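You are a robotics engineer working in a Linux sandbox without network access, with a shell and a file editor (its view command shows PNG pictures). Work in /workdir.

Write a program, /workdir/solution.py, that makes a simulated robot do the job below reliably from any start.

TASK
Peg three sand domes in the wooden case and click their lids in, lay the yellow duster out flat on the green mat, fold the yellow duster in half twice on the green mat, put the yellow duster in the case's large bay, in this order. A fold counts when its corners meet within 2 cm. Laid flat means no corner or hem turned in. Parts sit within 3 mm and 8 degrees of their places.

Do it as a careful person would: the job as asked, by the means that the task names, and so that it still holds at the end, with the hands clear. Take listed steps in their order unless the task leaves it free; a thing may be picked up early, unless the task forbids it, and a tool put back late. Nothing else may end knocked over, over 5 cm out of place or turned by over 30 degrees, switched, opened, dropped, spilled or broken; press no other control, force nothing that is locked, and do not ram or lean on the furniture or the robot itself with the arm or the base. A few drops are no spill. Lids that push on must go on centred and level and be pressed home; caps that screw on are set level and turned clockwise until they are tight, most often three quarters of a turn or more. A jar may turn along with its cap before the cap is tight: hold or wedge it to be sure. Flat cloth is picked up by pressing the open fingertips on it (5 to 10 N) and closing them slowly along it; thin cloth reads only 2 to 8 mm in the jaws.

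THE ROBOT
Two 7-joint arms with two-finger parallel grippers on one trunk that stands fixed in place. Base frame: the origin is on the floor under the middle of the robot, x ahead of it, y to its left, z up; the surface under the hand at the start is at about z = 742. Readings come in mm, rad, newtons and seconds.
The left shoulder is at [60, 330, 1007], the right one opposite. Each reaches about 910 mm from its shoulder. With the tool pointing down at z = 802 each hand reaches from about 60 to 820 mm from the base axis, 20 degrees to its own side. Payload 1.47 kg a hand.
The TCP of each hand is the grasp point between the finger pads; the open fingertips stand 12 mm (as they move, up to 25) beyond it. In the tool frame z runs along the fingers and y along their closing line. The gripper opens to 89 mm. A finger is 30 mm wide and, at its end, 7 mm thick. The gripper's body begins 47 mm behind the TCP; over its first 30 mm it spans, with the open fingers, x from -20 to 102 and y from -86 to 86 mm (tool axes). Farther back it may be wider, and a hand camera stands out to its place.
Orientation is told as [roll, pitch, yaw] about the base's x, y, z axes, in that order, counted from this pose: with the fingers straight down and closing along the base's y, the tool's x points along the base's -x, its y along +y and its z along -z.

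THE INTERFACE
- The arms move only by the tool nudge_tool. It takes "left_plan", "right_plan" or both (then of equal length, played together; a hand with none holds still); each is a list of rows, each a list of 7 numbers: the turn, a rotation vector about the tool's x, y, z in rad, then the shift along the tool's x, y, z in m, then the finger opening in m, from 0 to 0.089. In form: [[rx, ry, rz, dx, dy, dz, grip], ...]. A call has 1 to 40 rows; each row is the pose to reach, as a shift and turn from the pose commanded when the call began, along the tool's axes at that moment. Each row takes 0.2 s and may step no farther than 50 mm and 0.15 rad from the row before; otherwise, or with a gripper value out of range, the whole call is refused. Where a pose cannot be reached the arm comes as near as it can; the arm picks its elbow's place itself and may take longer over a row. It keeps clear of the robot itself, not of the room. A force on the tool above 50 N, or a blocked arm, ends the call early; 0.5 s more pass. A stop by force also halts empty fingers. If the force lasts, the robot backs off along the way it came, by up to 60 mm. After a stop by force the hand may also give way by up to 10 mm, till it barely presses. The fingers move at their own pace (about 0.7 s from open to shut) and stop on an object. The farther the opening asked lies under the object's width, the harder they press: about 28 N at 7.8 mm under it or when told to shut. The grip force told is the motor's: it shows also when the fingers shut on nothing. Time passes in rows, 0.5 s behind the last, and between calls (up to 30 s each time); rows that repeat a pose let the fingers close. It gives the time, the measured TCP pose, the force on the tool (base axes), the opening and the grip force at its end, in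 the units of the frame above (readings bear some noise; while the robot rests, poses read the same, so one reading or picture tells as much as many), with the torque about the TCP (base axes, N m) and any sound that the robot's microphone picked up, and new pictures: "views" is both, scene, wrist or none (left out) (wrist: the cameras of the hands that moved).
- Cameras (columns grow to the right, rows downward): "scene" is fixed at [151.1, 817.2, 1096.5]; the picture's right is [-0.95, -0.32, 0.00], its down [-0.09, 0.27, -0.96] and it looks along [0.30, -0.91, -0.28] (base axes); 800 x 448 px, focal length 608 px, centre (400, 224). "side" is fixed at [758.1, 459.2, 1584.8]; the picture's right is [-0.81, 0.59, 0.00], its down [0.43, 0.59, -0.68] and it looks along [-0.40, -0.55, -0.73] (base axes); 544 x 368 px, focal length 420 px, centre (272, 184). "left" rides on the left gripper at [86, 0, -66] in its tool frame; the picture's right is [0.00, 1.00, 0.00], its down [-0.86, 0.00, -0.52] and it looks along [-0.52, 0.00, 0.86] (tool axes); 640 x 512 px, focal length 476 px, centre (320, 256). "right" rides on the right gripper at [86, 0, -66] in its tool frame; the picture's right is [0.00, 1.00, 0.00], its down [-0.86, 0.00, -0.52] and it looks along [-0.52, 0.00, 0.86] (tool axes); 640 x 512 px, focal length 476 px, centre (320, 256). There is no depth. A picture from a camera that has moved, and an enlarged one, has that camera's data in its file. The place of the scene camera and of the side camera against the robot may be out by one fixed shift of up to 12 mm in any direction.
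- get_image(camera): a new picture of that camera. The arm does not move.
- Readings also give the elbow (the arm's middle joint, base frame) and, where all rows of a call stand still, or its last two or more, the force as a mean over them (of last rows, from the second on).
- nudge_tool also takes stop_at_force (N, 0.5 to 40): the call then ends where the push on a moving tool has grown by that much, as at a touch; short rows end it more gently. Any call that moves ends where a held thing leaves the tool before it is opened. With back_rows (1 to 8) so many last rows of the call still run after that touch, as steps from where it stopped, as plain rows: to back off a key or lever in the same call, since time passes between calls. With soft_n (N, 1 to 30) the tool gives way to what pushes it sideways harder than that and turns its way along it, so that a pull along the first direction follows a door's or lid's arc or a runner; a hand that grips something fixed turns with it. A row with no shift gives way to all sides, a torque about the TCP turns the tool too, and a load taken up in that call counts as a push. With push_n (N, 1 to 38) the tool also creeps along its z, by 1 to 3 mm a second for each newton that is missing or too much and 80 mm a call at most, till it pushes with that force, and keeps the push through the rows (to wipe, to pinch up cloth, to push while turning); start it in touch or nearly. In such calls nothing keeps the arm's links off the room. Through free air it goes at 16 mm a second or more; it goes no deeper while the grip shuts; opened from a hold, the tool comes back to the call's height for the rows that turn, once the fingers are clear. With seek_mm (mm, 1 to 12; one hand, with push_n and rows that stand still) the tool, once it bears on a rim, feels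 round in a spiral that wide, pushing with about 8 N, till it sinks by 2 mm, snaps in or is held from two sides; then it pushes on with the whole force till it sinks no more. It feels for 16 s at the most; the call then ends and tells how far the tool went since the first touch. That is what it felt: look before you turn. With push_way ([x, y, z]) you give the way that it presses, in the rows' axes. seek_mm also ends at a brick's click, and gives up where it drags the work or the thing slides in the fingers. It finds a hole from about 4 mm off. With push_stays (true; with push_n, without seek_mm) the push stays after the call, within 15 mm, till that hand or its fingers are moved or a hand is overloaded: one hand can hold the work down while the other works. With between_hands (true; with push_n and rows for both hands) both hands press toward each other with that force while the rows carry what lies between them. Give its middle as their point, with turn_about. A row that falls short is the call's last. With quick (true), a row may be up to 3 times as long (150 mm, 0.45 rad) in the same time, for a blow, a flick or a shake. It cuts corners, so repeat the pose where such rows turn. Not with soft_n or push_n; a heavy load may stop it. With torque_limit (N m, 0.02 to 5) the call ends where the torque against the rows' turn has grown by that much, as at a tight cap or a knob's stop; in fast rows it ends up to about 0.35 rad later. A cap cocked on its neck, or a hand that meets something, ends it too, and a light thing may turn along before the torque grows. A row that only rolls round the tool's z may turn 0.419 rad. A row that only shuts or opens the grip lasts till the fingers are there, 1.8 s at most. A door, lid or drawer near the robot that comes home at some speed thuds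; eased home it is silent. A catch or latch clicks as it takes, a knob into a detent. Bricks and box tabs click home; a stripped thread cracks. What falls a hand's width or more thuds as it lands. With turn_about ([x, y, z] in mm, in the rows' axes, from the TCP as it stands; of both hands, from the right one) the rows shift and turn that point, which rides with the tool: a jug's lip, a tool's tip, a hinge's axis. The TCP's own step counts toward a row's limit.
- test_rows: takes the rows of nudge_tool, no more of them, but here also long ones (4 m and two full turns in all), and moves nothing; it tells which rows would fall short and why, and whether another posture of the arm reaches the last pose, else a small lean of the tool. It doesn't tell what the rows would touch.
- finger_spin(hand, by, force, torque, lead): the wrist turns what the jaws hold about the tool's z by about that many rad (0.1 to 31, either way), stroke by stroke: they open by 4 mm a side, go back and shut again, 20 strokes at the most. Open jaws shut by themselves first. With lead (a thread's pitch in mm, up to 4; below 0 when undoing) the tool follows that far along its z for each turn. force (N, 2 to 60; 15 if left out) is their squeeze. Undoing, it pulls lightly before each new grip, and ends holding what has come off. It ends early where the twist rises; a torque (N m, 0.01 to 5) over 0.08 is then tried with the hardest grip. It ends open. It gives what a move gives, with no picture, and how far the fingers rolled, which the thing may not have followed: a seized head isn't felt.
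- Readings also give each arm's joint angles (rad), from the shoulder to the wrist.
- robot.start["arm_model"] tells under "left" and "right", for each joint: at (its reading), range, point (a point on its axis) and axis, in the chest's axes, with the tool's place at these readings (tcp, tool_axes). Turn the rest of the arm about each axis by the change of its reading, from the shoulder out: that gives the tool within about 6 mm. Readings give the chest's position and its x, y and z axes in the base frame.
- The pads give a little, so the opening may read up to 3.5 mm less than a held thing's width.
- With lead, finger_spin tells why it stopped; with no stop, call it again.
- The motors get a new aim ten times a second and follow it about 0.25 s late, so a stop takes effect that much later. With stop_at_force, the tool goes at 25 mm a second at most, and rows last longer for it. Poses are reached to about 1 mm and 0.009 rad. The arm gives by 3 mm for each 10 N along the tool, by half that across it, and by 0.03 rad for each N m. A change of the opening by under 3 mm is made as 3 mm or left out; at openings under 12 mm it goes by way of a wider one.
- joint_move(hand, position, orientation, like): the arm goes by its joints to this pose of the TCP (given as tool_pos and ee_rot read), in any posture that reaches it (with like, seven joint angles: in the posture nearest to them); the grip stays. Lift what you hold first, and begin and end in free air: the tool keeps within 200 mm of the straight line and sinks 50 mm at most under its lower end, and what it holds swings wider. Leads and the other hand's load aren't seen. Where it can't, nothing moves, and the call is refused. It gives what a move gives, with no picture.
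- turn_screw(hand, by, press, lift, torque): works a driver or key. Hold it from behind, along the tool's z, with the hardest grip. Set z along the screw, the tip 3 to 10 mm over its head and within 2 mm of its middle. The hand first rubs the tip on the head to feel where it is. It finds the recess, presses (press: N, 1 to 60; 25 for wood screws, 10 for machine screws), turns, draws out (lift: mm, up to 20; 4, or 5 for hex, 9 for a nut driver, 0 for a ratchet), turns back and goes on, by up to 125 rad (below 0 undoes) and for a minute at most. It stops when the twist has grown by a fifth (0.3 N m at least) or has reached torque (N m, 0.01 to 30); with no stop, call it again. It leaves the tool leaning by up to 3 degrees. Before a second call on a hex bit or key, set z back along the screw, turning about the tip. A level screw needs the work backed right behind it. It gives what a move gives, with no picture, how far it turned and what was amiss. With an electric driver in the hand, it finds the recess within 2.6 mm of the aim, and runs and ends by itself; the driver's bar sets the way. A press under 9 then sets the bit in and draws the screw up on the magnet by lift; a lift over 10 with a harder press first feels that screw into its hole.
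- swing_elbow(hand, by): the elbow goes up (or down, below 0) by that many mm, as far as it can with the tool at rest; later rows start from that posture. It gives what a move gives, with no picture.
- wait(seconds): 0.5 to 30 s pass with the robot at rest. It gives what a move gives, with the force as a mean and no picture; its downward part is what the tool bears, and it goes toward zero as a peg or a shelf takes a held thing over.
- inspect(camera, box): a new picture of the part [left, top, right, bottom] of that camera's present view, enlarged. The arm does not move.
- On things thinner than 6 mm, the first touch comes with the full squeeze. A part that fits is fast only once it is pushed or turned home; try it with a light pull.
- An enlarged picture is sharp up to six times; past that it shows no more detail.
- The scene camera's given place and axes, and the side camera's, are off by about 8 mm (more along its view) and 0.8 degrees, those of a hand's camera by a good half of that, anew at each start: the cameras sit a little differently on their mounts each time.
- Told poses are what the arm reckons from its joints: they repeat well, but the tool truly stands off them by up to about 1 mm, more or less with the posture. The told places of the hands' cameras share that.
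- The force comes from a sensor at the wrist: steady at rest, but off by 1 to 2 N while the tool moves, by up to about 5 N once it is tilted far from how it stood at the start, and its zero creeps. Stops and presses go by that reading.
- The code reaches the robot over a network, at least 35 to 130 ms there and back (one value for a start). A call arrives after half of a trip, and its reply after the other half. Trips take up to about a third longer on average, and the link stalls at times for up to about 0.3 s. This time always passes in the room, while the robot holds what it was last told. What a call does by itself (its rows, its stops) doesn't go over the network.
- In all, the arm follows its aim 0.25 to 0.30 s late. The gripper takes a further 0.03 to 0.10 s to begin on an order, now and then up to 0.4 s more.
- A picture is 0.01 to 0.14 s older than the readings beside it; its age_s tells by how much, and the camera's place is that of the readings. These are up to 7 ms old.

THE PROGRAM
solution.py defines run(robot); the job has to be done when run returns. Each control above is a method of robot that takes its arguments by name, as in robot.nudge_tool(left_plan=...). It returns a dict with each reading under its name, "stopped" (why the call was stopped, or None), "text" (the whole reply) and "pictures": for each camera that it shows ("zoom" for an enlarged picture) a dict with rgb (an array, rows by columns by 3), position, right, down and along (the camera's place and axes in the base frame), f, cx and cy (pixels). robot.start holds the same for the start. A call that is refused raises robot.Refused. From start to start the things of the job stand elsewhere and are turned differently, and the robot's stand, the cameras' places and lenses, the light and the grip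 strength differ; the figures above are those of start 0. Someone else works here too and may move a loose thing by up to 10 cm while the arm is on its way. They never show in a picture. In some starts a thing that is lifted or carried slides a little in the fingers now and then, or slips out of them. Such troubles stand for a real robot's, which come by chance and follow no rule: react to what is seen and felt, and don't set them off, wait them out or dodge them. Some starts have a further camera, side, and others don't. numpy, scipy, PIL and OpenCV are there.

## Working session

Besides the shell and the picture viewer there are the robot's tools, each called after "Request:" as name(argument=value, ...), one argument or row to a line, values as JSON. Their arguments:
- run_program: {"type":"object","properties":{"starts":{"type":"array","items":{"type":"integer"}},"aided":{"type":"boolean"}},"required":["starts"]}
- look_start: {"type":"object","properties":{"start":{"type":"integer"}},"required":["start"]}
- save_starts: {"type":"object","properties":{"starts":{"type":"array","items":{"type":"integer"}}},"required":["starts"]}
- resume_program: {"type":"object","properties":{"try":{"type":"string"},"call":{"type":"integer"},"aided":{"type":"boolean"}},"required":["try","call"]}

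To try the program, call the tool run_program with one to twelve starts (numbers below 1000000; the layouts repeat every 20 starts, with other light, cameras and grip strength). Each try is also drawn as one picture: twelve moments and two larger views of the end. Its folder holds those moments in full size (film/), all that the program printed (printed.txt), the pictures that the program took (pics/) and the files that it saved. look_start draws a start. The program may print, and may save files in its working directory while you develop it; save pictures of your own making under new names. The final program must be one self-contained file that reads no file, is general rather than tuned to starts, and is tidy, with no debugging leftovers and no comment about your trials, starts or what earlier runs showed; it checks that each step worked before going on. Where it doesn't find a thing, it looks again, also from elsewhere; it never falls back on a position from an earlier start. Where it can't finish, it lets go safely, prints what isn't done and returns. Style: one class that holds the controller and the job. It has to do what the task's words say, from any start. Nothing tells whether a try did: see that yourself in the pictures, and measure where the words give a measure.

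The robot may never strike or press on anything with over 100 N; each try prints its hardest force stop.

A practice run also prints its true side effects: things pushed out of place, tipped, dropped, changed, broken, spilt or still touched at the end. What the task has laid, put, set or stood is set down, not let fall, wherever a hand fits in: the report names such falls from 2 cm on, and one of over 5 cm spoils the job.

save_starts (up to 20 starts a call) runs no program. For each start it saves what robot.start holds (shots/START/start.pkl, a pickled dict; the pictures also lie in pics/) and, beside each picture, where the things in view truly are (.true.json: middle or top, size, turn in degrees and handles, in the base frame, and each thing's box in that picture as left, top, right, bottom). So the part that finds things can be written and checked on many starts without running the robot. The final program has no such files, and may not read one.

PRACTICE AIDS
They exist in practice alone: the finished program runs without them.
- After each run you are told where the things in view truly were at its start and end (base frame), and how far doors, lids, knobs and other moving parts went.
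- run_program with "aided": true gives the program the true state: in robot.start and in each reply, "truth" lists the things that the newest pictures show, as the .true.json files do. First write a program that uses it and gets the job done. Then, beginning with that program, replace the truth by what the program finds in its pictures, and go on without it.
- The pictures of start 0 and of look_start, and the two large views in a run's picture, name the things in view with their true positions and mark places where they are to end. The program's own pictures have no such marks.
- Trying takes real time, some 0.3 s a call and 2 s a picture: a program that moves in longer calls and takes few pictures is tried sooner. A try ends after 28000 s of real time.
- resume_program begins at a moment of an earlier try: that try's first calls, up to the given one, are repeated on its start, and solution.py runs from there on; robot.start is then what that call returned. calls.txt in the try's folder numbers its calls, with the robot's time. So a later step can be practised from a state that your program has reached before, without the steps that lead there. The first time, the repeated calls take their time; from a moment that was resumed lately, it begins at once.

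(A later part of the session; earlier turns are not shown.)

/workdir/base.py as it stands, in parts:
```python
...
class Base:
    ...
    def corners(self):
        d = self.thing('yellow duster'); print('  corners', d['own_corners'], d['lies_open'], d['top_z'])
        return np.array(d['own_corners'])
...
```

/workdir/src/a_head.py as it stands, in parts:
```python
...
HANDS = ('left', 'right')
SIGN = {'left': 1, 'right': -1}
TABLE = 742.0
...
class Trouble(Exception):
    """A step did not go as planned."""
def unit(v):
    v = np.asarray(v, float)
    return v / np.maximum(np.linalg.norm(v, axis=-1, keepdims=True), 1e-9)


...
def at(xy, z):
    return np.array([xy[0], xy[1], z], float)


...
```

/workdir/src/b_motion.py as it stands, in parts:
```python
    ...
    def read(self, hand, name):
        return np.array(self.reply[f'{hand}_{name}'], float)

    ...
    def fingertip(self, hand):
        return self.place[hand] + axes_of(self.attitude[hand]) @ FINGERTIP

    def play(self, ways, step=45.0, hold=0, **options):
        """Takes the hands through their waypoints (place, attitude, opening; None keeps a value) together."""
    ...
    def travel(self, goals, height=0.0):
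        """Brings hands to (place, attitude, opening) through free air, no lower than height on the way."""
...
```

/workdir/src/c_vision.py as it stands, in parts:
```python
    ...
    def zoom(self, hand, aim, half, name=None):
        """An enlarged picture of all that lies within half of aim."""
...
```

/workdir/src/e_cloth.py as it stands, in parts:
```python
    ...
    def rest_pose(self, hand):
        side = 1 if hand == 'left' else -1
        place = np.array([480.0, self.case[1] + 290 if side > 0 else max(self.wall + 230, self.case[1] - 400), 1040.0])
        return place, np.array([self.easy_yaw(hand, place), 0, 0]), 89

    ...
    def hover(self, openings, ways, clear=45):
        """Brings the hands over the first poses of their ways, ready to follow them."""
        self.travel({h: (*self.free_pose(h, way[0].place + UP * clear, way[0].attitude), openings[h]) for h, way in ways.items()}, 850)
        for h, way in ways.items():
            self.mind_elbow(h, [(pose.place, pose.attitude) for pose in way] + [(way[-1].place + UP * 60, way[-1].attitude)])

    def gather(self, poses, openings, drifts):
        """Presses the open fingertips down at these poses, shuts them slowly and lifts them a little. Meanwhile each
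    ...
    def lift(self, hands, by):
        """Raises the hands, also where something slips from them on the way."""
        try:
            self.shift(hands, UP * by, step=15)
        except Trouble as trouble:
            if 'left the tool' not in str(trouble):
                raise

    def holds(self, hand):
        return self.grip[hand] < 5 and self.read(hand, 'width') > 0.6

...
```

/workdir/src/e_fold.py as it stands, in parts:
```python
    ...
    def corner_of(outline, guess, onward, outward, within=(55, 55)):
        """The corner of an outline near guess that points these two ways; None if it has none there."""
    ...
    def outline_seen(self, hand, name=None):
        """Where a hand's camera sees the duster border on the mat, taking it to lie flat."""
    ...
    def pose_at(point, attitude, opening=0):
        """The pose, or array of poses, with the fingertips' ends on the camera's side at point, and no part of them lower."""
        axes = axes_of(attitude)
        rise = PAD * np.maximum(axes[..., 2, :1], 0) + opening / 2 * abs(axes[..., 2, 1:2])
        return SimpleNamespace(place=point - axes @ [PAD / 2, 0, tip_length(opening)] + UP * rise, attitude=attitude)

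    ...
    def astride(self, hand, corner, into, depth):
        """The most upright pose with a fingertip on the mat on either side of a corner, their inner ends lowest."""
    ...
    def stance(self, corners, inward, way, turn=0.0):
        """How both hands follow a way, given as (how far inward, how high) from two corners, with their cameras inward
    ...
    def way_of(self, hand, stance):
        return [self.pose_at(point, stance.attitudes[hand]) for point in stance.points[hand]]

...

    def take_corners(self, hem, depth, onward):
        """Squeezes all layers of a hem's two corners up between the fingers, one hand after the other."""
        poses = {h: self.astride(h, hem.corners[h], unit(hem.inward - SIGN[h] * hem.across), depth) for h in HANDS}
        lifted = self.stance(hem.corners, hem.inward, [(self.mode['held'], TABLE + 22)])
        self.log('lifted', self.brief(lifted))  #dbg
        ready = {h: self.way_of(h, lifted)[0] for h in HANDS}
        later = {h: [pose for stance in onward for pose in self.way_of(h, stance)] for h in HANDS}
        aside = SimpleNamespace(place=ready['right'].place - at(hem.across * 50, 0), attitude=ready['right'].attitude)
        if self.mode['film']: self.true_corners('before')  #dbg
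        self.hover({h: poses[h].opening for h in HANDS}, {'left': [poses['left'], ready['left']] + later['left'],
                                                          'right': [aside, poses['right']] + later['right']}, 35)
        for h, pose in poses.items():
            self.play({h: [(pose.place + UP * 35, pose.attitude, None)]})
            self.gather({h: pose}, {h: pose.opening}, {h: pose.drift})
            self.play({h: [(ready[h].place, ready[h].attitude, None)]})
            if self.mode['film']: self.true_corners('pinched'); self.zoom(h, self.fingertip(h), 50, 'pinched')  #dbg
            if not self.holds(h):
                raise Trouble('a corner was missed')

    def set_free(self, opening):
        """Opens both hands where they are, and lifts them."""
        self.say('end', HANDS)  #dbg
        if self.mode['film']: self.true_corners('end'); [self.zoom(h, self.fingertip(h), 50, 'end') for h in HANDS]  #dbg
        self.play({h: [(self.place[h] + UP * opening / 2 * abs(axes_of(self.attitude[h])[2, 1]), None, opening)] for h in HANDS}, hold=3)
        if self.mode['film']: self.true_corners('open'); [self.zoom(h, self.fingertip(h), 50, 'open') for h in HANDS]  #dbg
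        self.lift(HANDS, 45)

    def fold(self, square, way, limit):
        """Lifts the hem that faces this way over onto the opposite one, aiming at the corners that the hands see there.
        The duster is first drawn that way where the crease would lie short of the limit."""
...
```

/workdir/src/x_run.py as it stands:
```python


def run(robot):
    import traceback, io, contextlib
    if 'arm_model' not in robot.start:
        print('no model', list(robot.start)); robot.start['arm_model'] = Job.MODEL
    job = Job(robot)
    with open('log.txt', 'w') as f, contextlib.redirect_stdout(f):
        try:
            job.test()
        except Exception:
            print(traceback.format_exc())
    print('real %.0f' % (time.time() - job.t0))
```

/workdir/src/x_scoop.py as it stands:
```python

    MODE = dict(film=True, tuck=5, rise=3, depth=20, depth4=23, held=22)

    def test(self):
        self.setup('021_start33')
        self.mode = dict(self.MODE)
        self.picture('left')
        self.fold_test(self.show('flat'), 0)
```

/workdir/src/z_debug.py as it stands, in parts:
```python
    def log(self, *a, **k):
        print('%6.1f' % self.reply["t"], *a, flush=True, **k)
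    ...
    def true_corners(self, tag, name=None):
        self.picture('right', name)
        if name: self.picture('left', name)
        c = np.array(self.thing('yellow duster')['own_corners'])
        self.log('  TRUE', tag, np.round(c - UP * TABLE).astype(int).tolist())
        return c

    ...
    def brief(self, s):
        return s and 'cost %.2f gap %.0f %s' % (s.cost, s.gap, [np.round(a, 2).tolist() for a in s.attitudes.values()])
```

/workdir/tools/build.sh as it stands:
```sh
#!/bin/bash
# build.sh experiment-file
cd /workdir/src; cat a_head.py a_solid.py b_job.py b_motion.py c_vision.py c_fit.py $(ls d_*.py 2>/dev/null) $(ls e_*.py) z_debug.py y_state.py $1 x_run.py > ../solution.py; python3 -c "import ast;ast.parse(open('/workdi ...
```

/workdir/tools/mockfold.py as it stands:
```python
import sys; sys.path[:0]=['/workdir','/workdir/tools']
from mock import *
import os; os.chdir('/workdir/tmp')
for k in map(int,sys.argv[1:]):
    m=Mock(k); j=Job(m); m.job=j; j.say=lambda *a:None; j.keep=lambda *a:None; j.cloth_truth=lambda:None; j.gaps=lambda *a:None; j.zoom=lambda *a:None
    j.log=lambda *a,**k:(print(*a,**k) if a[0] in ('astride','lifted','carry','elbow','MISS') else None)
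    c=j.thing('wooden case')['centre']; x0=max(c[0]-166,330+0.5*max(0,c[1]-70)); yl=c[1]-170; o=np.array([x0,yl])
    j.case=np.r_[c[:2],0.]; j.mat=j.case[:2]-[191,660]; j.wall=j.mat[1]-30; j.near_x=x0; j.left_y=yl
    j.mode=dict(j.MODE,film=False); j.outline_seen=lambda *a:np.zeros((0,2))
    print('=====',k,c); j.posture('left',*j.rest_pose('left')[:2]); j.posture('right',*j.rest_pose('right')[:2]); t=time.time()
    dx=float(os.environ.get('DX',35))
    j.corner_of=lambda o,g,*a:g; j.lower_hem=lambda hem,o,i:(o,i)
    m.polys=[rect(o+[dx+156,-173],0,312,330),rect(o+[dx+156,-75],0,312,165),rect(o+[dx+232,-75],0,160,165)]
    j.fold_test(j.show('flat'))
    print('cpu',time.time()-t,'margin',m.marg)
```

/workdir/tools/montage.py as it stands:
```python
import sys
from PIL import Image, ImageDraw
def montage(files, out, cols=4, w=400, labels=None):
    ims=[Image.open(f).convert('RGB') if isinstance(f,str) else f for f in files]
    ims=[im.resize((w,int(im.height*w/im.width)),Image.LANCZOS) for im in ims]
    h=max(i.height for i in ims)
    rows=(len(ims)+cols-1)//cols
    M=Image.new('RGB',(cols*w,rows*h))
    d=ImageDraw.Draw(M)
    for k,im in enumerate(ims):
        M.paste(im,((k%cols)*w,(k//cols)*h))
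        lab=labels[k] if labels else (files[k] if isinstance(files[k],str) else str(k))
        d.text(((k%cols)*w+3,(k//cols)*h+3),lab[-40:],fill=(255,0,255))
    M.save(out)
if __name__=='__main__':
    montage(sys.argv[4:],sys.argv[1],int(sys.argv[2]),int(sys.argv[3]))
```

```bash
cd /workdir; cat src/c_vision.py src/d_0survey.py
```

```text
    # ------------------------------------------------------------------ pictures

    def picture(self, hand, name=None, box=None):
        """A picture of a hand's camera, or an enlarged part of it, with the camera's true place."""
        if box is None:
            reply = self.robot.get_image(camera=hand)
            self.truth = reply.get('truth', self.truth)  #dbg
            told = reply['pictures'][hand]
        else:
            told = self.robot.inspect(camera=hand, box=box)['pictures']['zoom']
        pic = {k: np.array(told[k], float) for k in ('position', 'right', 'down', 'along', 'f')}
        pic.update(rgb=np.asarray(told['rgb']), cx=told['cx'] - 0.5, cy=told['cy'] - 0.5, hand=hand)
        if box is None:
            self.lenses[hand] = pic['f'], pic['cx'], pic['cy'], *pic['rgb'].shape[1::-1]
        pic = self.mounted(pic, self.mounts[hand])
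        if name: self.keep(pic, name + '_' + hand)  #dbg
        return pic

    def zoom(self, hand, aim, half, name=None):
        """An enlarged picture of all that lies within half of aim."""
        f, cx, cy, width, height = self.lenses[hand]
        x, y, z = (aim - self.read(hand, 'tool_pos')) @ self.tool_axes(hand) - CAMERA
        down, along = -x * np.cos(CAMERA_TILT) - z * np.sin(CAMERA_TILT), z * np.cos(CAMERA_TILT) - x * np.sin(CAMERA_TILT)
        size = np.minimum(np.array([1.25, 1]) * half * f / along, [width / 2, height / 2])
        middle = np.clip([cx + f * y / along, cy + f * down / along], size, [width, height] - size)
        return self.picture(hand, name, [int(v) for v in (*(middle - size), *(middle + size))])

    @staticmethod
    def mounted(pic, error):
        """The picture with its camera shifted (mm) and turned (mrad) along the camera's own axes."""
        axes = np.stack([pic['right'], pic['down'], pic['along']], 1)
        right, down, along = (axes @ Rotation.from_rotvec(error[3:] / 1000).as_matrix()).T
        return dict(pic, position=pic['position'] + axes @ error[:3], right=right, down=down, along=along)

    @staticmethod
    def tints(pic, blur=1.0):
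        """How much redder and bluer than the mat each pixel is, and its log brightness against the mat's."""
        log = np.log(cv2.GaussianBlur(pic['rgb'].astype(np.float32), (0, 0), blur) + 3)
        red, blue = log[..., 0] - log[..., 1], log[..., 2] - log[..., 1]
        lit = log[..., 1] > np.log(35)
        mat = lit & (red < np.percentile(red[lit], 4) + 0.12)
        return red - np.median(red[mat]), blue - np.median(blue[mat]), log[..., 1] - np.median(log[..., 1][mat])

    def duster_mask(self, pic):
        red, blue, _ = self.tints(pic)
        yellow = ((blue < -0.33) & (red > 0.25) & (red < 0.62 - 0.08 * blue)).astype(np.uint8)
        count, labels = cv2.connectedComponents(cv2.morphologyEx(yellow, cv2.MORPH_OPEN, np.ones((6, 6), np.uint8)))
        deep = np.bincount(labels[(blue < -0.65) & (labels > 0)], minlength=count)
        if deep.max() < 300:
            return None
        mask = (labels == deep.argmax()).astype(np.uint8)
        rim = yellow | ((blue < -0.08) & (red > 0.42) & (red < 0.6))
        for _ in range(7):
            mask = cv2.dilate(mask, np.ones((3, 3), np.uint8)) & rim
        return cv2.morphologyEx(mask, cv2.MORPH_CLOSE, np.ones((3, 3), np.uint8))

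    def duster_shape(self, pic, z=TABLE + 2):
        """The duster's outline seen from above, in steps of 2 mm anticlockwise, with its tips."""
        mask = self.duster_mask(pic)
        if mask is None:
            return None
        pixels = max(cv2.findContours(mask, cv2.RETR_EXTERNAL, cv2.CHAIN_APPROX_NONE)[0], key=cv2.contourArea)[:, 0]
        points = on_plane(pic, pixels, z)[:, :2]
        points = sum(np.roll(points, k, 0) for k in (-1, 0, 1)) / 3
        area = cv2.contourArea(points.astype(np.float32), True)
        ring = np.r_[points, points[:1]][::1 if area > 0 else -1]
        run = np.r_[0, np.cumsum(norm(np.diff(ring, axis=0)))]
        line = np.stack([np.interp(np.arange(0, run[-1] - 1, 2.0), run, ring[:, k]) for k in (0, 1)], 1)
        cut = ~self.in_view(pic, pixels)
        return SimpleNamespace(line=line, area=abs(area), centre=line.mean(0), tips=self.tips(line),
                               cut=points[cut].mean(0) if cut.sum() > 3 else None)

    @staticmethod
    def in_view(pic, pixels):
        """Which pixels of a hand camera lie clear of the picture's border and of the open fingers."""
        height, width = pic['rgb'].shape[:2]
        u, v = pixels[..., 0], pixels[..., 1]
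        x, y = abs(u - pic['cx']) / pic['f'], (v - pic['cy']) / pic['f']
        return (u > 1) & (v > 1) & (u < width - 2) & (v < height - 2) & ~((y > 0.225) & (x > np.maximum(0.46 - 0.35 * (y - 0.225), 0.39)))

    @staticmethod
    def tips(line):
        """The outline's sharp bends, each with its two straight edges and how well it passes for a real corner."""
        count = len(line)
        before, after = np.roll(line, 14, 0) - line, np.roll(line, -14, 0) - line
        angles = np.arctan2(cross(after, before), (before * after).sum(1)) % (2 * np.pi)
        least = np.min([np.roll(angles, k) for k in range(-8, 9)], 0)
        found = []
        for i in np.flatnonzero((angles < 2.4) & (angles <= least)):
            edges = []
            for way in (1, -1):
                points = line[(i + way * np.arange(3, min(170, count // 2))) % count]
                n = 8
                while n < len(points) and abs(cross(points[:n] - points[0], unit(points[n] - points[0]))).max() < 2.5 + 0.02 * n:
                    n += 1
                near = points[:max(8, min(n - 4, 35))]
                along = np.linalg.svd(near - near.mean(0))[2][0]
                edges.append(SimpleNamespace(through=near.mean(0), length=2.0 * n + 4, points=points,
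                                             along=along * np.sign(along @ (near[-1] - near[0]))))
            a, b = edges
            angle = np.arctan2(cross(a.along, b.along), a.along @ b.along) % (2 * np.pi)
            corner = line[i]
            if abs(angle - np.pi / 2) < 0.7:
                corner = a.through + a.along * cross(b.through - a.through, b.along) / cross(a.along, b.along)
            blunt = norm(line - corner).min()
            real = (np.exp(-((angle - np.pi / 2) / 0.22) ** 2 - (max(blunt - 3, 0) / 4) ** 2)
                    * min(1, min(a.length, b.length) / 60))
            found.append(SimpleNamespace(index=i, point=line[i], corner=corner, angle=angles[i], edges=edges, real=real,
                                         blunt=blunt, inward=unit(unit(before[i]) + unit(after[i]))))
        return found

    def square_of(self, shape):
        """The four-sided figure that the outline follows: its corners, and how far the outline leaves it."""
        corners = cv2.boxPoints(cv2.minAreaRect(shape.line.astype(np.float32))).astype(float)
        corners = corners[::1 if cross(corners[1] - corners[0], corners[2] - corners[1]) > 0 else -1]
        for _ in range(2):
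            along = unit(np.roll(corners, -1, 0) - corners)
            inside = cross(along, shape.line[:, None] - corners)
            sides = []
            for k in range(4):
                points = shape.line[abs(inside).argmin(1) == k]
                if len(points) < 20:
                    return None
                x = cv2.fitLine(points.astype(np.float32), cv2.DIST_HUBER, 0, 0.01, 0.01)[:, 0].astype(float)
                sides.append((x[2:], x[:2]))
            if any(abs(cross(sides[k - 1][1], sides[k][1])) < 0.5 for k in range(4)):
                return None
            corners = np.array([p + u * cross(q - p, v) / cross(u, v) for (p, u), (q, v) in zip(sides, np.roll(sides, 1, 0))])
        inside = cross(unit(np.roll(corners, -1, 0) - corners), shape.line[:, None] - corners)
        return SimpleNamespace(line=shape.line, corners=corners, centre=corners.mean(0), sides=norm(np.roll(corners, -1, 0) - corners),
                               wavy=abs(inside).min(1).max(), blunt=norm(shape.line[:, None] - corners).min(0),
                               skew=abs(norm(corners[0] - corners[2]) - norm(corners[1] - corners[3])))


    # ------------------------------------------------------------------ finding the things

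    def mat_mask(self, pic):
        red, blue, light = self.tints(pic, 2.0)
        return ((abs(red) < 0.15) & (abs(blue) < 0.15) & (light > -0.8)).astype(np.uint8)

    def grid_pixels(self, pic):
        """Pixels on the lines of the mat's grid."""
        mat = cv2.erode(self.mat_mask(pic), np.ones((11, 11), np.uint8)) > 0
        smooth = cv2.GaussianBlur(np.log(pic['rgb'].astype(np.float32).mean(2) + 3), (0, 0), 1.5)
        xx, yy, xy = (cv2.Sobel(smooth, -1, *d) for d in ((2, 0), (0, 2), (1, 1)))
        ridge = np.hypot((xx - yy) / 2, xy) - (xx + yy) / 2
        pixels = np.argwhere(mat & (ridge > np.percentile(ridge[mat], 96)))[:, ::-1]
        return pixels[np.linspace(0, len(pixels) - 1, 1500).astype(int)]

    def calibrate(self, pics):
        """Finds how the cameras sit on the hands: all pictures must show one and the same square grid on the mat."""
        pixels = [self.grid_pixels(pic) for pic in pics]

        def on_mat(x):
            errors = dict(zip(HANDS, x[:12].reshape(2, 6)))
            return [on_plane(self.mounted(pic, errors[pic['hand']]), uv, TABLE) for pic, uv in zip(pics, pixels)]

        def off_grid(x):
            return wrap(local(np.concatenate(on_mat(x)), grid + x[12:] * [1, 1, 0.001]), GRID)

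        def wave(angle):
            return np.exp(2j * np.pi / GRID * local(first, np.r_[first.mean(0)[:2], angle])).mean(0)

        x = np.zeros(15)
        first = on_mat(x)[0]
        angle = max(np.arange(-0.8, 0.8, 0.01), key=lambda a: abs(wave(a)).sum())
        grid = np.r_[placed(np.angle(wave(angle)) * GRID / 2 / np.pi, np.r_[first.mean(0)[:2], angle]), angle]
        for gate in (14, 8, 4, 2.5, 2):
            off = abs(off_grid(x))
            on_line = (off < gate) & (off[:, ::-1] > gate)
            x = least_squares(lambda x: np.r_[off_grid(x)[on_line] / 2, x[:12] / np.tile(np.repeat([3, 5], 3), 2)], x,
                              loss='soft_l1', max_nfev=5).x
        self.log('CAL', np.round(x, 1).tolist(), np.round(np.median(abs(off_grid(x)).min(1).reshape(-1, 1500), 1), 2))  #dbg
        self.mounts = dict(zip(HANDS, x[:12].reshape(2, 6)))

    def plan_view(self, pic, layers, z, cell):
        """The places of a grid of cells at height z, and layers of a picture at these places (zero where unseen)."""
        middle = on_plane(pic, [pic['cx'], pic['cy']], z)
        steps = np.arange(-0.85, 0.85, cell / norm(middle - pic['position'])) * norm(middle - pic['position'])
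        places = middle + np.stack(np.meshgrid(steps, steps, [0], indexing='ij'), -1)[:, :, 0]
        pixels = project(pic, places).astype(np.float32)
        seen = self.in_view(pic, pixels)
        return places, np.stack([cv2.remap(layer.astype(np.float32), pixels, None, cv2.INTER_LINEAR) * seen for layer in layers], -1)

    def mat_corner(self, pics):
        """The near right corner of as much of the mat as the pictures show."""
        seen = []
        for pic in pics:
            mat = cv2.morphologyEx(self.mat_mask(pic), cv2.MORPH_OPEN, np.ones((15, 15), np.uint8))
            labels = cv2.connectedComponents(mat)[1]
            seen.append(on_plane(pic, np.argwhere(labels == np.bincount(labels[labels > 0]).argmax())[::7, ::-1], TABLE))
        return np.percentile(np.concatenate(seen)[:, :2], 0.02, axis=0)

    def find_box(self, pic, half, top, pattern, turn):
        """The pose of the box whose pattern (weights of wood and of maroon at its own places) fits the picture best,
        and how well it fits. The box is taken to lie beside the case, once that is known."""
        red, blue, _ = self.tints(pic)
        wood = (abs(red - 0.62) < 0.22) & (blue > -0.42)
        places, layers = self.plan_view(pic, [1.0 * wood - self.mat_mask(pic), red > 0.84], top - 4, 4.0)
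        if half is BOARD_HALF:
            layers[(abs(local(places, self.case)) < CASE_HALF + 10).all(-1)] = 0
        steps = np.arange(-55, 56) * 4.0
        around, best = np.stack(np.meshgrid(steps, steps, indexing='ij'), -1), (-1, None)
        for angle in np.arange(-turn / 2, turn / 2, 0.06):
            weights = np.stack(pattern(local(around, np.array([0, 0, angle]))), -1).astype(np.float32)
            scores = sum(cv2.filter2D(layers[..., k], -1, weights[..., k], borderType=cv2.BORDER_CONSTANT) for k in (0, 1))
            score = scores.max() / (abs(weights[..., 0]).sum() + np.maximum(weights[..., 1], 0).sum())
            if score > best[0]:
                best = score, np.r_[places.reshape(-1, 3)[scores.argmax(), :2], angle]
        return self.refine_box(pic, half, top, best[1]), best[0]

    def refine_box(self, pic, half, top, pose):
        """Draws the outline of a box that stands on the mat onto the picture's edges."""
        ways = np.repeat([[1, 0], [0, 1], [-1, 0], [0, -1]], 40, 0)
        points = (ways + ways[:, ::-1] * np.tile(np.linspace(-0.93, 0.93, 40), 4)[:, None]) * half
        mat = self.mat_mask(pic)
        for reach in (4, 3, 2, 1.5, 1, 1):
            xy, out = placed(points, pose), placed(ways, pose) - pose[:2]
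            facing = ((pic['position'][:2] - xy) * out).sum(1) > 0
            edge = np.c_[xy, np.where(facing, TABLE, top)]
            along = project(pic, edge + np.cross(UP, np.c_[out, 0 * facing])) - project(pic, edge)
            pixels, normals = project(pic, edge), unit(along) @ [[0, 1], [-1, 0]]
            scale = ((project(pic, edge + np.c_[out, 0 * facing]) - pixels) * normals).sum(1)
            off, weight = self.nearest_edges(pic, pixels, normals, reach * abs(scale).mean(), 1.0)
            beyond = (pixels + normals * (scale * 9)[:, None]).astype(np.float32)
            weight = weight * self.in_view(pic, pixels) * cv2.remap(mat, beyond[None], None, cv2.INTER_NEAREST)[0]
            rows = np.r_[np.c_[out, cross(xy - pose[:2], out), off / scale] * weight[:, None], np.diag([0.3, 0.3, 30, 0])]
            pose = pose + np.linalg.lstsq(rows[:, :3], rows[:, 3], rcond=None)[0]
        return pose

    def find_case(self, pic):
        def pattern(xy):
            body, near = ((abs(xy) < CASE_HALF + margin).all(-1) for margin in (0, 25))
            bay = (abs(xy - [PEG_OFFSET, 0]) < [PEG_BAY_HALF, BAY_HALF]).all(-1)
            return 1.0 * (body & ~bay) - (near & ~body), 4.0 * bay - 1.0 * (near & ~bay)

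        return self.find_box(pic, CASE_HALF, CASE_TOP, pattern, 2 * np.pi)

    def find_board(self, pic):
        def pattern(xy):
            body, near = ((abs(xy) < BOARD_HALF + margin).all(-1) for margin in (0, 30))
            return 2.0 * body - near, 0.0 * body

        return self.find_box(pic, BOARD_HALF, BOARD_TOP, pattern, np.pi)

    def spots_of(self, pic, layer, z, inner, outer, least):
        """The places on the mat round which a layer is higher at the inner radius than at the outer, on most sides;
        the strongest first."""
        places, view = self.plan_view(pic, [layer, np.ones_like(layer)], z, 1.0)
        view = cv2.GaussianBlur(view, (0, 0), 1.8)
        inside, around = (np.stack([np.roll(view, np.round(r * heading(a)).astype(int), (0, 1)) for a in np.arange(12) * np.pi / 6])
                          for r in (inner, outer))
        steps = np.sort((inside[..., 0] - around[..., 0]) * around[..., 1], 0)
        scores = steps[1:5].mean(0) * (places[..., 0] > self.mat[0] + 8)
        found = []
        while scores.max() > least:
            found.append(places.reshape(-1, 3)[scores.argmax()])
            scores[norm(places - found[-1]) < 1.2 * outer] = 0
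        return found

    def free_places(self, pic, room):
        """Places with so much bare mat all round them."""
        places, mat = self.plan_view(pic, [self.mat_mask(pic)], TABLE, 5.0)
        return places[5 * cv2.distanceTransform((mat[..., 0] > 0.5).astype(np.uint8), cv2.DIST_L2, 3) > room]

    def survey(self):
        """Looks at the mat from far and near with both hands, for the cameras' true places and the room to work in."""
        aims = {'left': at([430, 210], TABLE), 'right': at([490, -200], TABLE)}
        for h in HANDS:
            self.posture(h, *self.view_pose(h, aims[h], 560, -1.5 * np.pi))
        self.shift(HANDS, 0, grip=89)
        pics = [self.picture(h, 'A') for h in HANDS]
        self.mat = self.mat_corner(pics)
        self.case = self.find_case(pics[0])[0]
        self.travel({'left': (*self.view_pose('left', at(self.case[:2] + [0, 230], TABLE), 380, -np.pi), 89),
                     'right': (*self.view_pose('right', at([500, self.case[1] - 500], TABLE), 450, -np.pi), 89)})
        pics += [self.picture(h, 'B') for h in HANDS]
        self.mat = self.mat_corner(pics)
        self.wall = self.mat[1] - 30
        self.near_x = max(self.mat[0] + 25, 330 + 0.5 * max(0, self.wall + 620))
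        self.left_y = self.case[1] - 170
        for h, aside in zip(HANDS, (280, -300)):
            free = np.concatenate([self.free_places(pic, 60) for pic in pics if pic['hand'] == h])
            if len(free):
                aims[h] = free[norm(free[:, :2] - [520, self.case[1] + aside]).argmin()]
        for turn in (1.4, -1.4):
            self.travel({h: (*self.view_pose(h, aims[h], far, self.easy_yaw(h, aims[h]) + turn, CAMERA_TILT), 89)
                         for h, far in zip(HANDS, (190, 240))})
            pics += [self.picture(h, 'C') for h in HANDS]
        self.calibrate(pics)
        self.log('mat', np.round(self.mat), 'near', self.near_x)  #dbg

    def look_over(self, attempt=0):
        """Finds the case and the board from above, and the likely places of loose domes and lids.
        Later attempts look from elsewhere."""
        aside = np.array([0, 90]) + (attempt > 0) * 90 * heading(2.4 * attempt)
        for _ in range(3):
            pose = self.view_pose('left', at(self.case[:2] + aside, TABLE), 540, -1.5 * np.pi)
            self.travel({'left': (*pose, 89), 'right': self.rest_pose('right')}, 860)
            self.tidy_arm('left')
            pic = self.picture('left', 'over')
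            case, score = self.find_case(pic)
            if score > 0.6:
                break
            aside = np.array([0, 0]) if aside.any() else self.random.uniform(-150, 150, 2)
            self.case = case if score > 0.35 else self.case
        else:
            raise Trouble('the case is not to be seen')
        self.case = case
        board, score = self.find_board(pic)
        self.board = board if score > 0.45 else None
        self.free = self.free_places(pic, 50)
        red, blue, light = self.tints(pic)
        pale = (np.clip(blue / 0.35 + 0.85, 0, 1) * (light > 0.1) * (abs(red - 0.48) < 0.23)).astype(np.float32)
        domes = self.spots_of(pic, light + np.maximum(red - 0.4, 0) < -1.15, TABLE + 24, 14, 33, 0.2)
        lids = self.spots_of(pic, cv2.morphologyEx(pale, cv2.MORPH_OPEN, np.ones((3, 3))), TABLE + 10, 3, 11, 0.18)
        pegs = [self.peg(k) for k in range(3)]
        lids = [p for p in lids if all(norm(np.cross(p - d, unit(d - pic['position']))) > 24 for d in domes)
                and all(norm(p - peg) > 17 for peg in pegs)]
        domes = [p for p in domes if all(norm(p - peg) > 30 for peg, has in zip(pegs, self.pegged) if has)]
        self.loose = {'dome': domes, 'lid': lids}
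        self.log('OVER case', np.round(self.case, 2).tolist(), 'board', np.round(board, 2).tolist(), {k: [np.round(p[:2]).astype(int).tolist() for p in v] for k, v in self.loose.items()})  #dbg

    def peg(self, k):
        return at(placed([PEG_OFFSET, PEG_ROW[k]], self.case), PEG_TOP)
```

```bash
cd /workdir; cat tools/mock.py src/x_full.py; python3 tools/mockfold.py 13
```

```text
import sys,pickle,copy,time; sys.path[:0]=['/workdir','/workdir/tools']
from solution import *; from kin import Kin
class Mock:
    class Refused(Exception): pass
    def __init__(s,k):
        s.start=pickle.load(open(f'/workdir/shots/{k}/start.pkl','rb')); s.start['truth']=json.load(open(f'/workdir/shots/{k}/pics/000_scene.true.json'))['things']
        s.r=copy.copy(s.start); s.job=None; s.worst=0; s.gap=1e9
        s.P={h:np.array(s.r[h+'_tool_pos']) for h in HANDS}; s.R={h:Rotation.from_euler('xyz',s.r[h+'_ee_rot']).as_matrix()@DOWN for h in HANDS}
        s.K={h:Kin(s.start,h) for h in HANDS}; s.q={h:np.array(s.r[h+'_joint angles']) for h in HANDS}; s.marg=1e9
    def out(s):
        s.r=copy.copy(s.r)
        for h in HANDS:
            s.r[h+'_tool_pos']=s.P[h].round(1).tolist(); s.r[h+'_ee_rot']=Rotation.from_matrix(s.R[h]@DOWN).as_euler('xyz').tolist()
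            s.r[h+'_joint angles']=s.q[h]; s.r[h+'_elbow']=s.K[h].fk(s.q[h])[2][3]
        s.r['text']=''; return s.r
    def nudge_tool(s,left_plan=None,right_plan=None,**kw):
        tr={}
        for h,pl in zip(HANDS,(left_plan,right_plan)):
            if pl is None: continue
            pl=np.array(pl); assert 1<=len(pl)<=40
            k=3 if kw.get('quick') else 1
            assert norm(np.diff(np.r_[[[0,0,0]],pl[:,3:6]],axis=0)).max()<=0.05*k
            Rs=Rotation.from_rotvec(np.r_[[[0,0,0]],pl[:,:3]]); assert (Rs[:-1].inv()*Rs[1:]).magnitude().max()<=0.15*k
            assert 0<=pl[:,6].min() and pl[:,6].max()<=0.089
            Ps=s.P[h]+pl[:,3:6]@s.R[h].T*1000; Ms=s.R[h]@Rs[1:].as_matrix()
            y=s.job.attitude[h][0]; os=[]
            for M in Ms: os.append(attitude_of(M,y)); y=os[-1][0]
            m=s.job.misfit(h,Ps,np.array(os))
            if m.max()>12:
                i=m.argmax(); a=s.job.arm(h,Ps[i:i+1],np.array(os[i:i+1])); print('   MISFIT',h,round(m.max()),Ps[i].round(),os[i].round(2),'span',a.span.round(),'bend',a.bend.round(2),'roll',a.roll.round(2),'wall',s.job.wall_shortfall(h,a).round(),kw)
            w=(1e9,); lim=(1e9,)
            for P,M,o in zip(Ps,Ms,os):
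                s.q[h]=s.K[h].ik(s.q[h],P,M,n=3); J=s.K[h].fk(s.q[h])[2]
                w=min(w,(J[3,1]-s.job.wall,P.round().tolist(),o.round(1).tolist(),s.q[h].round(2).tolist()))
                lim=min(lim,(min((s.q[h]-s.K[h].rng[:,0]).min(),(s.K[h].rng[:,1]-s.q[h]).min()),P.round().tolist(),s.q[h].round(2).tolist()))
            if h=='right':
                s.marg=min(s.marg,w[0])
                if w[0]<146: print('   WALL',round(w[0]),*w[1:])
            if lim[0]<0.03: print('   LIMIT',h,*lim[1:])
            tr[h]=[SimpleNamespace(place=p,attitude=o) for p,o in zip(Ps,os)]
            s.P[h],s.R[h]=Ps[-1],Ms[-1]; g=pl[-1,6]*1000
            s.r[h+'_width']=max(g,4); s.r[h+'_finger_force']=20 if g<1.6 else 0
        n=len(next(iter(tr.values())))
        for h in HANDS: tr.setdefault(h,[SimpleNamespace(place=s.P[h],attitude=s.job.attitude[h])]*n)
        g=[s.job.arms_gap(a,b) for a,b in zip(tr['left'],tr['right'])]
        if min(g)<-5: i=int(np.argmin(g)); print('   GAP',round(min(g)),tr['left'][i].place.round(),tr['right'][i].place.round(),kw)
        s.r['t']+=0.2*n+0.5
        return s.out()
    def joint_move(s,hand,position,orientation,like):
        s.P[hand]=np.array(position); s.R[hand]=Rotation.from_euler('xyz',orientation).as_matrix()@DOWN; s.q[hand]=s.K[hand].near(np.array(like),s.P[hand],s.R[hand]); return s.out()
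    def get_image(s,camera):
        if camera=='scene': return s.start
        R=s.R[camera]; p=dict(position=s.P[camera]+R@CAMERA,right=R[:,1],down=R@[-.856,0,-.517],along=R@[-.517,0,.856],f=476,cx=320,cy=256)
        im=np.full((512,640,3),(70,110,90),np.uint8); poly=s.polys.pop(0) if len(s.polys)>1 else s.polys[0]
        cv2.fillPoly(im,[(project(p,np.c_[poly,np.full(len(poly),744)])*8).astype(np.int32)],(200,160,45),cv2.LINE_AA,3); p['rgb']=im
        return {'pictures':{camera:p}}
def rect(c,a,l,w): return np.array([c+heading(a)*i*l/2+perp(heading(a))*k*w/2 for i,k in((1,1),(-1,1),(-1,-1),(1,-1))])
if __name__=='__main__':
  import os; os.chdir('/workdir/tmp')
  for k in map(int,sys.argv[1:]):
    m=Mock(k); j=Job(m); m.job=j; j.say=lambda *a:None; j.keep=lambda *a:None; j.cloth_truth=lambda:None
    c=j.thing('wooden case')['centre']; j.mock=1; x0=max(c[0]-166,330+0.5*max(0,c[1]-70)); yl=c[1]-170; d=np.array(j.thing('yellow duster')['centre'][:2]); o=np.array([x0,yl])
    dr=-perp(heading(2.45))
    m.polys=[d+np.array([[-130,0],[-30,-60],[90,-50],[130,10],[0,60]]), o+np.array([[80,-70],[40,-180],[290,-390],[150,-100]]),
      o+np.array([[5,10],[5,-400],[100,-380],[270,-170]]), o+np.array([[280,-20],[250,0],[10,0],[10,-325],[250,-325],[320,-250]]),
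      *[o+np.array([[310,0],[15,0],[0,-15],[0,-325],[310,-325]])+[x,0] for x in (0,75,0)], o+np.array([[280,-20],[250,0],[10,0],[10,-325],[250,-325],[320,-250]]), rect(o+[160,-165],0,316,334),
      rect(o+[130,-130],2.8,320,160), rect(o+[60,-75]+heading(-.25)*75,-.25,160,160)]
    print('=====',k,c); j.case=np.r_[c[:2],0.]; j.mat=j.case[:2]-[191,660]; j.wall=j.mat[1]-30; j.near_x=x0; j.left_y=yl; j.zoom=lambda *a:None; j.gaps=lambda *a:None; j.picture0=j.picture; j.picture=lambda h,*a:None if a and a[0]=='hang' else j.picture0(h,*a); j.mode=dict(force=8,force2=8,tuck=5,ridge=os.environ.get('R','across'),opening=40,least2=1.8,open2=40,parts=12, film=False, rounds=11, b1=4, b2=3, inset=24, stow=40, out=4, cant=0.08, anchored=True); j.posture('left',*j.rest_pose('left')[:2]); j.posture('right',*j.rest_pose('right')[:2]); t=time.time(); j.cloth_test(); print('cpu',time.time()-t,'margin',m.marg)

    def gaps(self, tag, way):
        d = self.thing('yellow duster')
        if d:
            c = np.array(d['own_corners']); c = np.c_[c[:, :2] @ -way, c[:, :2] @ perp(-way), c[:, 2] - TABLE]
            c[:, :2] -= c[:, :2].mean(0)
            self.log('GAPS', tag, np.round(c).astype(int).tolist(), 'max %.0f' % norm(c[:, None] - c).max())

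    def cloth_test(self):
        square = self.flatten()
        if square is None: return self.log('NOT FLAT')
        self.log('FLAT'); self.mode['force'] = 8
        lay = self.first_fold(square)
        strip = self.show('fold1'); self.gaps('fold1', lay.drag)
        self.mode['film'] = True; self.mode['force'] = self.mode['force2']
        lay = self.second_fold(strip)
        quarter = self.show('fold2'); self.gaps('fold2', lay.drag)
        self.zoom('right', at(quarter.centre, TABLE), 110, 'zoom2')
        self.mode['force'] = 8
        self.stow(quarter, lay.drag)
        self.travel({'left': (*self.view_pose('left', at(self.case[:2] + [37, 0], TABLE), 400, -1.5 * np.pi), 89), 'right': self.rest_pose('right')}, 860)
        self.picture('left', 'bay'); self.gaps('bay', np.array([-1, 0]))

    def test(self):
        D = [[467,-279],[547,-329],[512,-210],[509,-168],[535,-333],[568,-235],[587,-358],[572,-232],[593,-212],[525,-189],[649,-226],[601,-155],[449,-225],[544,-340],[510,-151],[564,-160],[577,-243],[635,-268],[659,-152],[475,-291]]
        k = int(norm(np.array(D) - self.thing('yellow duster')['centre'][:2]).argmin())
        self.mode = dict(parts=12, film=False, rounds=12, b1=4, b2=3, inset=24, stow=40, out=4, cant=0.08, anchored=True, force=8, force2=8, tuck=5,
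                         ridge=('across', 'along', 'diag')[k % 3], opening=40, least2=1.8, open2=40)
        self.mode.update([{}, dict(force2=14, stow=30), dict(open2=56, anchored=False), dict(force2=14, open2=56, stow=30, anchored=False)][k % 4])
        self.log('LAYOUT', k, self.mode)
        self.survey()
        self.look_over()
        self.cloth_test()
        self.travel({h: self.rest_pose(h) for h in HANDS}, 860)


def run(robot):
    import traceback, io, contextlib
    job = Job(robot)
    with open('log.txt', 'w') as f, contextlib.redirect_stdout(f):
        try:
            job.test()
        except Exception:
            print(traceback.format_exc())
    print('real %.0f' % (time.time() - job.t0), job.pegged, job.lidded)
===== 13 [490.0, 50.0, 754.0]
astride left [-3.93 -0.06  0.06] 0
astride right [-5.5   0.06  0.06] 0
lifted cost 0.01 gap 19 [[-4.71, 0.05, -0.05], [-4.71, 0.0, 0.0]]
   GAP -32 [ 369. -131.  850.] [ 705. -133.  850.] {'quick': True}
   GAP -8 [ 369. -131.  797.] [ 705. -133.  824.] {}
   GAP -13 [ 377. -139.  795.] [ 705. -133.  824.] {}
   GAP -10 [ 378. -138.  794.] [ 705. -133.  824.] {}
carry cost 0.01 gap 13 [[-4.71, 0.0, 0.0], [-4.71, -0.05, 0.05]]
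carry cost 0.02 gap 13 [[-4.71, 0.1, -0.1], [-4.71, 0.0, 0.0]]
carry cost 0.05 gap 12 [[-5.21, -0.05, -0.15], [-4.21, -0.1, 0.1]]
carry cost 0.05 gap 13 [[-5.5, 0.0, -0.2], [-3.93, -0.05, 0.05]]
carry cost 0.03 gap 16 [[-5.5, 0.1, -0.1], [-3.93, -0.05, 0.05]]
   GAP -14 [ 394. -247.  860.] [ 646. -251.  860.] {'quick': True}
astride left [-3.93 -0.06  0.06] 0
astride right [-2.36 -0.06 -0.06] 0
lifted cost 0.01 gap 14 [[-3.14, 0.0, 0.0], [-3.14, -0.05, 0.05]]
carry cost 0.01 gap 14 [[-3.14, 0.0, 0.0], [-3.14, -0.05, 0.05]]
carry cost 0.01 gap 14 [[-3.14, 0.0, 0.0], [-3.14, -0.05, 0.05]]
carry cost 0.02 gap 15 [[-2.64, 0.1, -0.1], [-3.64, 0.0, 0.0]]
carry cost 0.05 gap 20 [[-2.36, 0.15, -0.15], [-3.93, 0.0, 0.0]]
carry cost 0.05 gap 20 [[-2.36, 0.15, -0.15], [-3.93, 0.0, 0.0]]
astride left [-3.93 -0.06  0.06] 0
astride right [-2.36 -0.06 -0.06] 0
lifted cost 0.01 gap 14 [[-3.14, 0.0, 0.0], [-3.14, -0.05, 0.05]]
   GAP -6 [ 523. -133.  789.] [ 531. -263.  793.] {}
carry cost 0.05 gap 40 [[-3.14, 0.15, -0.15], [-3.14, 0.0, 0.0]]
carry cost 0.01 gap 14 [[-3.14, 0.0, 0.0], [-3.14, -0.05, 0.05]]
carry cost 0.01 gap 14 [[-3.14, 0.0, 0.0], [-3.14, -0.05, 0.05]]
carry cost 0.01 gap 14 [[-3.14, 0.0, 0.0], [-3.14, -0.05, 0.05]]
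cpu 3.3025283813476562 margin 276.152985826647
```

```bash
cd /workdir; python3 - <<'E'
p='src/e_fold.py'; s=open(p).read()
a=s.index('    def take_corners('); b=s.index('    def set_free(')
s=s[:a]+'''    def take_corners(self, hem, depth, onward):
        """Squeezes all layers of a hem's two corners up between the fingers, one hand after the other."""
        lifted = self.stance(hem.corners, hem.inward, [(self.mode['held'], TABLE + 22)])
        self.log('lifted', self.brief(lifted))  #dbg
        if self.mode['film']: self.true_corners('before')  #dbg
        self.travel({'right': self.rest_pose('right')}, 860)
        for h in HANDS:
            outward = SIGN[h] * hem.across
            pose = self.astride(h, hem.corners[h], unit(hem.inward - outward), depth)
            self.hover({h: pose.opening}, {h: [pose] + [p for stance in [lifted] + onward for p in self.way_of(h, stance)]}, 35)
            seen = self.corner_of(self.outline_seen(h, 'astride'), hem.corners[h], -hem.inward, outward, (40, 40))
            self.log('corner', h, np.round(hem.corners[h]), None if seen is None else np.round(seen))  #dbg
            if seen is not None:
                pose.place = pose.place + at(seen - hem.corners[h], 0)
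            self.gather({h: pose}, {h: pose.opening}, {h: pose.drift})
            if self.mode['film']: self.true_corners('pinched'); self.zoom(h, self.fingertip(h), 50, 'pinched')  #dbg
            if not self.holds(h):
                raise Trouble('a corner was missed')
            attitude = lifted.attitudes[h] - np.r_[0, outward * 0.12 * (h == 'left')]
            self.play({h: [(self.pose_at(lifted.points[h][0], attitude).place, attitude, None)]})

'''+s[b:]
s=s.replace('''        self.lift(HANDS, 45)

    def fold(''','''        self.lift(HANDS, 45)
        self.travel({'left': self.rest_pose('left')})

    def fold(''')
open(p,'w').write(s)
E
tools/build.sh x_scoop.py; python3 tools/mockfold.py 13 6 15 | grep -v carry
```

```text
===== 13 [490.0, 50.0, 754.0]
lifted cost 0.01 gap 19 [[-4.71, 0.05, -0.05], [-4.71, 0.0, 0.0]]
astride left [-3.93 -0.06  0.06] 0
astride right [-5.5   0.06  0.06] 0
lifted cost 0.01 gap 14 [[-3.14, 0.0, 0.0], [-3.14, -0.05, 0.05]]
astride left [-3.93 -0.06  0.06] 0
astride right [-2.36 -0.06 -0.06] 0
lifted cost 0.01 gap 14 [[-3.14, 0.0, 0.0], [-3.14, -0.05, 0.05]]
astride left [-3.93 -0.06  0.06] 0
astride right [-2.36 -0.06 -0.06] 0
cpu 4.468802452087402 margin 253.81734500059974
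===== 6 [440.0, 0.0, 754.0]
lifted cost 0.02 gap 20 [[-4.71, 0.1, -0.1], [-4.71, 0.0, 0.0]]
astride left [-3.93 -0.06  0.06] 0
astride right [-5.5   0.06  0.06] 0
lifted cost 0.01 gap 14 [[-3.14, 0.05, -0.05], [-3.14, 0.0, 0.0]]
astride left [-3.93 -0.06  0.06] 0
astride right [-2.36 -0.06 -0.06] 0
lifted cost 0.01 gap 14 [[-3.14, 0.05, -0.05], [-3.14, 0.0, 0.0]]
astride left [-3.93 -0.06  0.06] 0
astride right [-2.36 -0.06 -0.06] 0
cpu 3.646700143814087 margin 280.61448176959993
===== 15 [540.0, 200.0, 754.0]
lifted cost 0.06 gap 26 [[-4.71, 0.1, -0.1], [-4.71, 0.2, 0.0]]
astride left [-3.93 -0.06  0.06] 0
astride right [-5.36  0.17  0.22] 0
lifted cost 0.01 gap 12 [[-3.14, 0.0, 0.0], [-3.14, -0.05, 0.05]]
elbow right -4 [17. 39.]
astride left [-3.93 -0.06  0.06] 0
astride right [-2.36 -0.06 -0.06] 0
lifted cost 0.01 gap 13 [[-3.14, 0.0, 0.0], [-3.14, -0.05, 0.05]]
astride left [-3.93 -0.06  0.06] 0
astride right [-2.36 -0.06 -0.06] 0
elbow right -4 [15. 36.]
cpu 3.5521552562713623 margin 162.06227988174754
```

Request:
resume_program(
  try="021_start33",
  call=65,
  aided=true,
)

```text
start 33: the program ran to its end; ended at 153 s after 24 calls; force stops 0; side effects: duster is still touched; picture: runs/035_start33/film.png
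truly, at the start (base frame, mm): collared sand dome middle [369.0, 291.0, 768.0], turned 6.0 degrees; collared sand dome middle [368.0, 217.0, 768.0], turned -101.0 degrees; collared sand dome middle [553.0, 291.0, 768.0], turned 117.0 degrees; cast lid middle [561.0, 212.0, 749.0], turned 26.0 degrees; cast lid middle [471.0, 174.0, 748.0], turned -125.0 degrees; cast lid middle [434.0, 319.0, 748.0], turned 56.0 degrees; yellow duster middle [544.0, -340.0, 763.0], its own corners [[526.0, -365.0, 743.0], [427.0, -418.0, 757.0], [511.0, -357.0, 796.0], [676.0, -335.0, 744.0]], 28% lying open; green mat top [691.0, 10.0, 742.0], turned -90.0 degrees; case's large bay top [527.0, 50.0, 748.0], turned -90.0 degrees; dome board middle [455.0, 250.0, 746.0], turned -90.0 degrees; wooden case middle [490.0, 50.0, 754.0], turned -90.0 degrees
truly, at the end (base frame, mm): collared sand dome middle [369.0, 291.0, 768.0], turned 6.0 degrees; collared sand dome middle [368.0, 217.0, 768.0], turned -101.0 degrees; collared sand dome middle [553.0, 291.0, 768.0], turned 117.0 degrees; cast lid middle [561.0, 212.0, 749.0], turned 26.0 degrees; cast lid middle [471.0, 174.0, 748.0], turned -125.0 degrees; cast lid middle [434.0, 319.0, 748.0], turned 56.0 degrees; yellow duster middle [527.0, -340.0, 747.0], its own corners [[687.0, -507.0, 743.0], [372.0, -502.0, 743.0], [397.0, -178.0, 764.0], [668.0, -174.0, 744.0]], 92% lying open; green mat top [691.0, 10.0, 742.0], turned -90.0 degrees; case's large bay top [527.0, 50.0, 748.0], turned -90.0 degrees; wooden case middle [490.0, 50.0, 754.0], turned -90.0 degrees; dome board middle [455.0, 250.0, 746.0], turned -90.0 degrees
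real 98
```

```bash
cd /workdir; d=$(ls -d runs/*_start33 | tail -1); echo $d; grep -v "PIC\|cost" $d/log.txt | cut -c1-260; ls $d/*.png | tr '\n' ' '
```

```text
runs/035_start33
 125.9   TRUE corners [[688, -514, 743], [376, -509, 746], [376, -180, 748], [687, -178, 744]] open 1.0 top 751.0 dist [312, 329, 311, 336, 457, 454]
 125.9 SHAPE flat area 103607 ('sides', [314.0, 333.0, 312.0, 330.0], 'wavy', 3, 'blunt', [0.0, 3.0, 2.0, 4.0], 'skew', 7)
 125.9   TRUE before [[688, -514, 1], [376, -509, 4], [376, -180, 6], [687, -178, 2]]
 129.0 astride left [-3.93 -0.06  0.06] 0
 131.7 corner left [ 375. -177.] [ 373. -178.]
 134.7 press l [378.3, -183.3, 762.5] o[-3.93, -0.05, 0.05] F[-1.9, 3.2, 8.6] w66.8 ff2.5
 138.2 shut l [386.6, -190.5, 767.8] o[-3.93, -0.05, 0.06] F[0.4, 0.7, 3.6] w2.8 ff21.6
 139.2 lifted l [386.3, -191.0, 790.9] o[-3.93, -0.06, 0.06] F[0.3, 0.0, -0.6] w2.8 ff21.7
 139.2   TRUE pinched [[689, -513, 1], [374, -506, 1], [381, -184, 24], [680, -174, 2]]
 141.9 astride right [-5.5   0.06  0.06] 0
 144.8 corner right [ 687. -177.] [ 673. -172.]
 147.9 press r [668.3, -176.1, 762.8] o[-5.5, 0.06, 0.06] F[-3.9, -1.9, 7.9] w66.8 ff2.1
 151.6 shut r [661.4, -183.1, 768.0] o[-5.5, 0.06, 0.06] F[0.7, 0.7, 5.7] w0.0 ff18.4
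 152.8 STOPPED stopped in row 2 (right hand): the held thing left the tool; the commanded pose is now the measured one []
 152.8 lifted r [659.7, -183.8, 788.9] o[-5.5, 0.06, 0.06] F[-0.4, 0.2, 0.0] w0.0 ff15.2
 152.8   TRUE pinched [[687, -507, 1], [372, -502, 1], [397, -178, 22], [668, -174, 2]]
Traceback (most recent call last):
  File "solution.py", line 1894, in run
    job.test()
    ~~~~~~~~^^
  File "solution.py", line 1884, in test
    self.fold_test(self.show('flat'), 0)
    ~~~~~~~~~~~~~~^^^^^^^^^^^^^^^^^^^^^^
  File "solution.py", line 1863, in fold_test
    self.fold(square, np.array([0, 1.0]), self.left_y + 5)
    ~~~~~~~~~^^^^^^^^^^^^^^^^^^^^^^^^^^^^^^^^^^^^^^^^^^^^^
  File "solution.py", line 1771, in fold
    self.take_corners(hem, self.mode['depth'], [self.stance(goal, hem.inward, *leg) for leg in legs])
    ~~~~~~~~~~~~~~~~~^^^^^^^^^^^^^^^^^^^^^^^^^^^^^^^^^^^^^^^^^^^^^^^^^^^^^^^^^^^^^^^^^^^^^^^^^^^^^^^^
  File "solution.py", line 1748, in take_corners
    raise Trouble('a corner was missed')
<run_path>.Trouble: a corner was missed

runs/035_start33/film.png runs/035_start33/p01_flat_right.png runs/035_start33/p02_astride_left.png runs/035_start33/p03_pinched_left.png runs/035_start33/p04_astride_right.png runs/035_start33/p05_pinched_right.png 
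```

```bash
cd /workdir; d=runs/035_start33; python3 tools/montage.py tmp/m.png 2 640 $d/p02*.png $d/p03*.png $d/p04*.png $d/p05*.png
```

```text
(no output)
```

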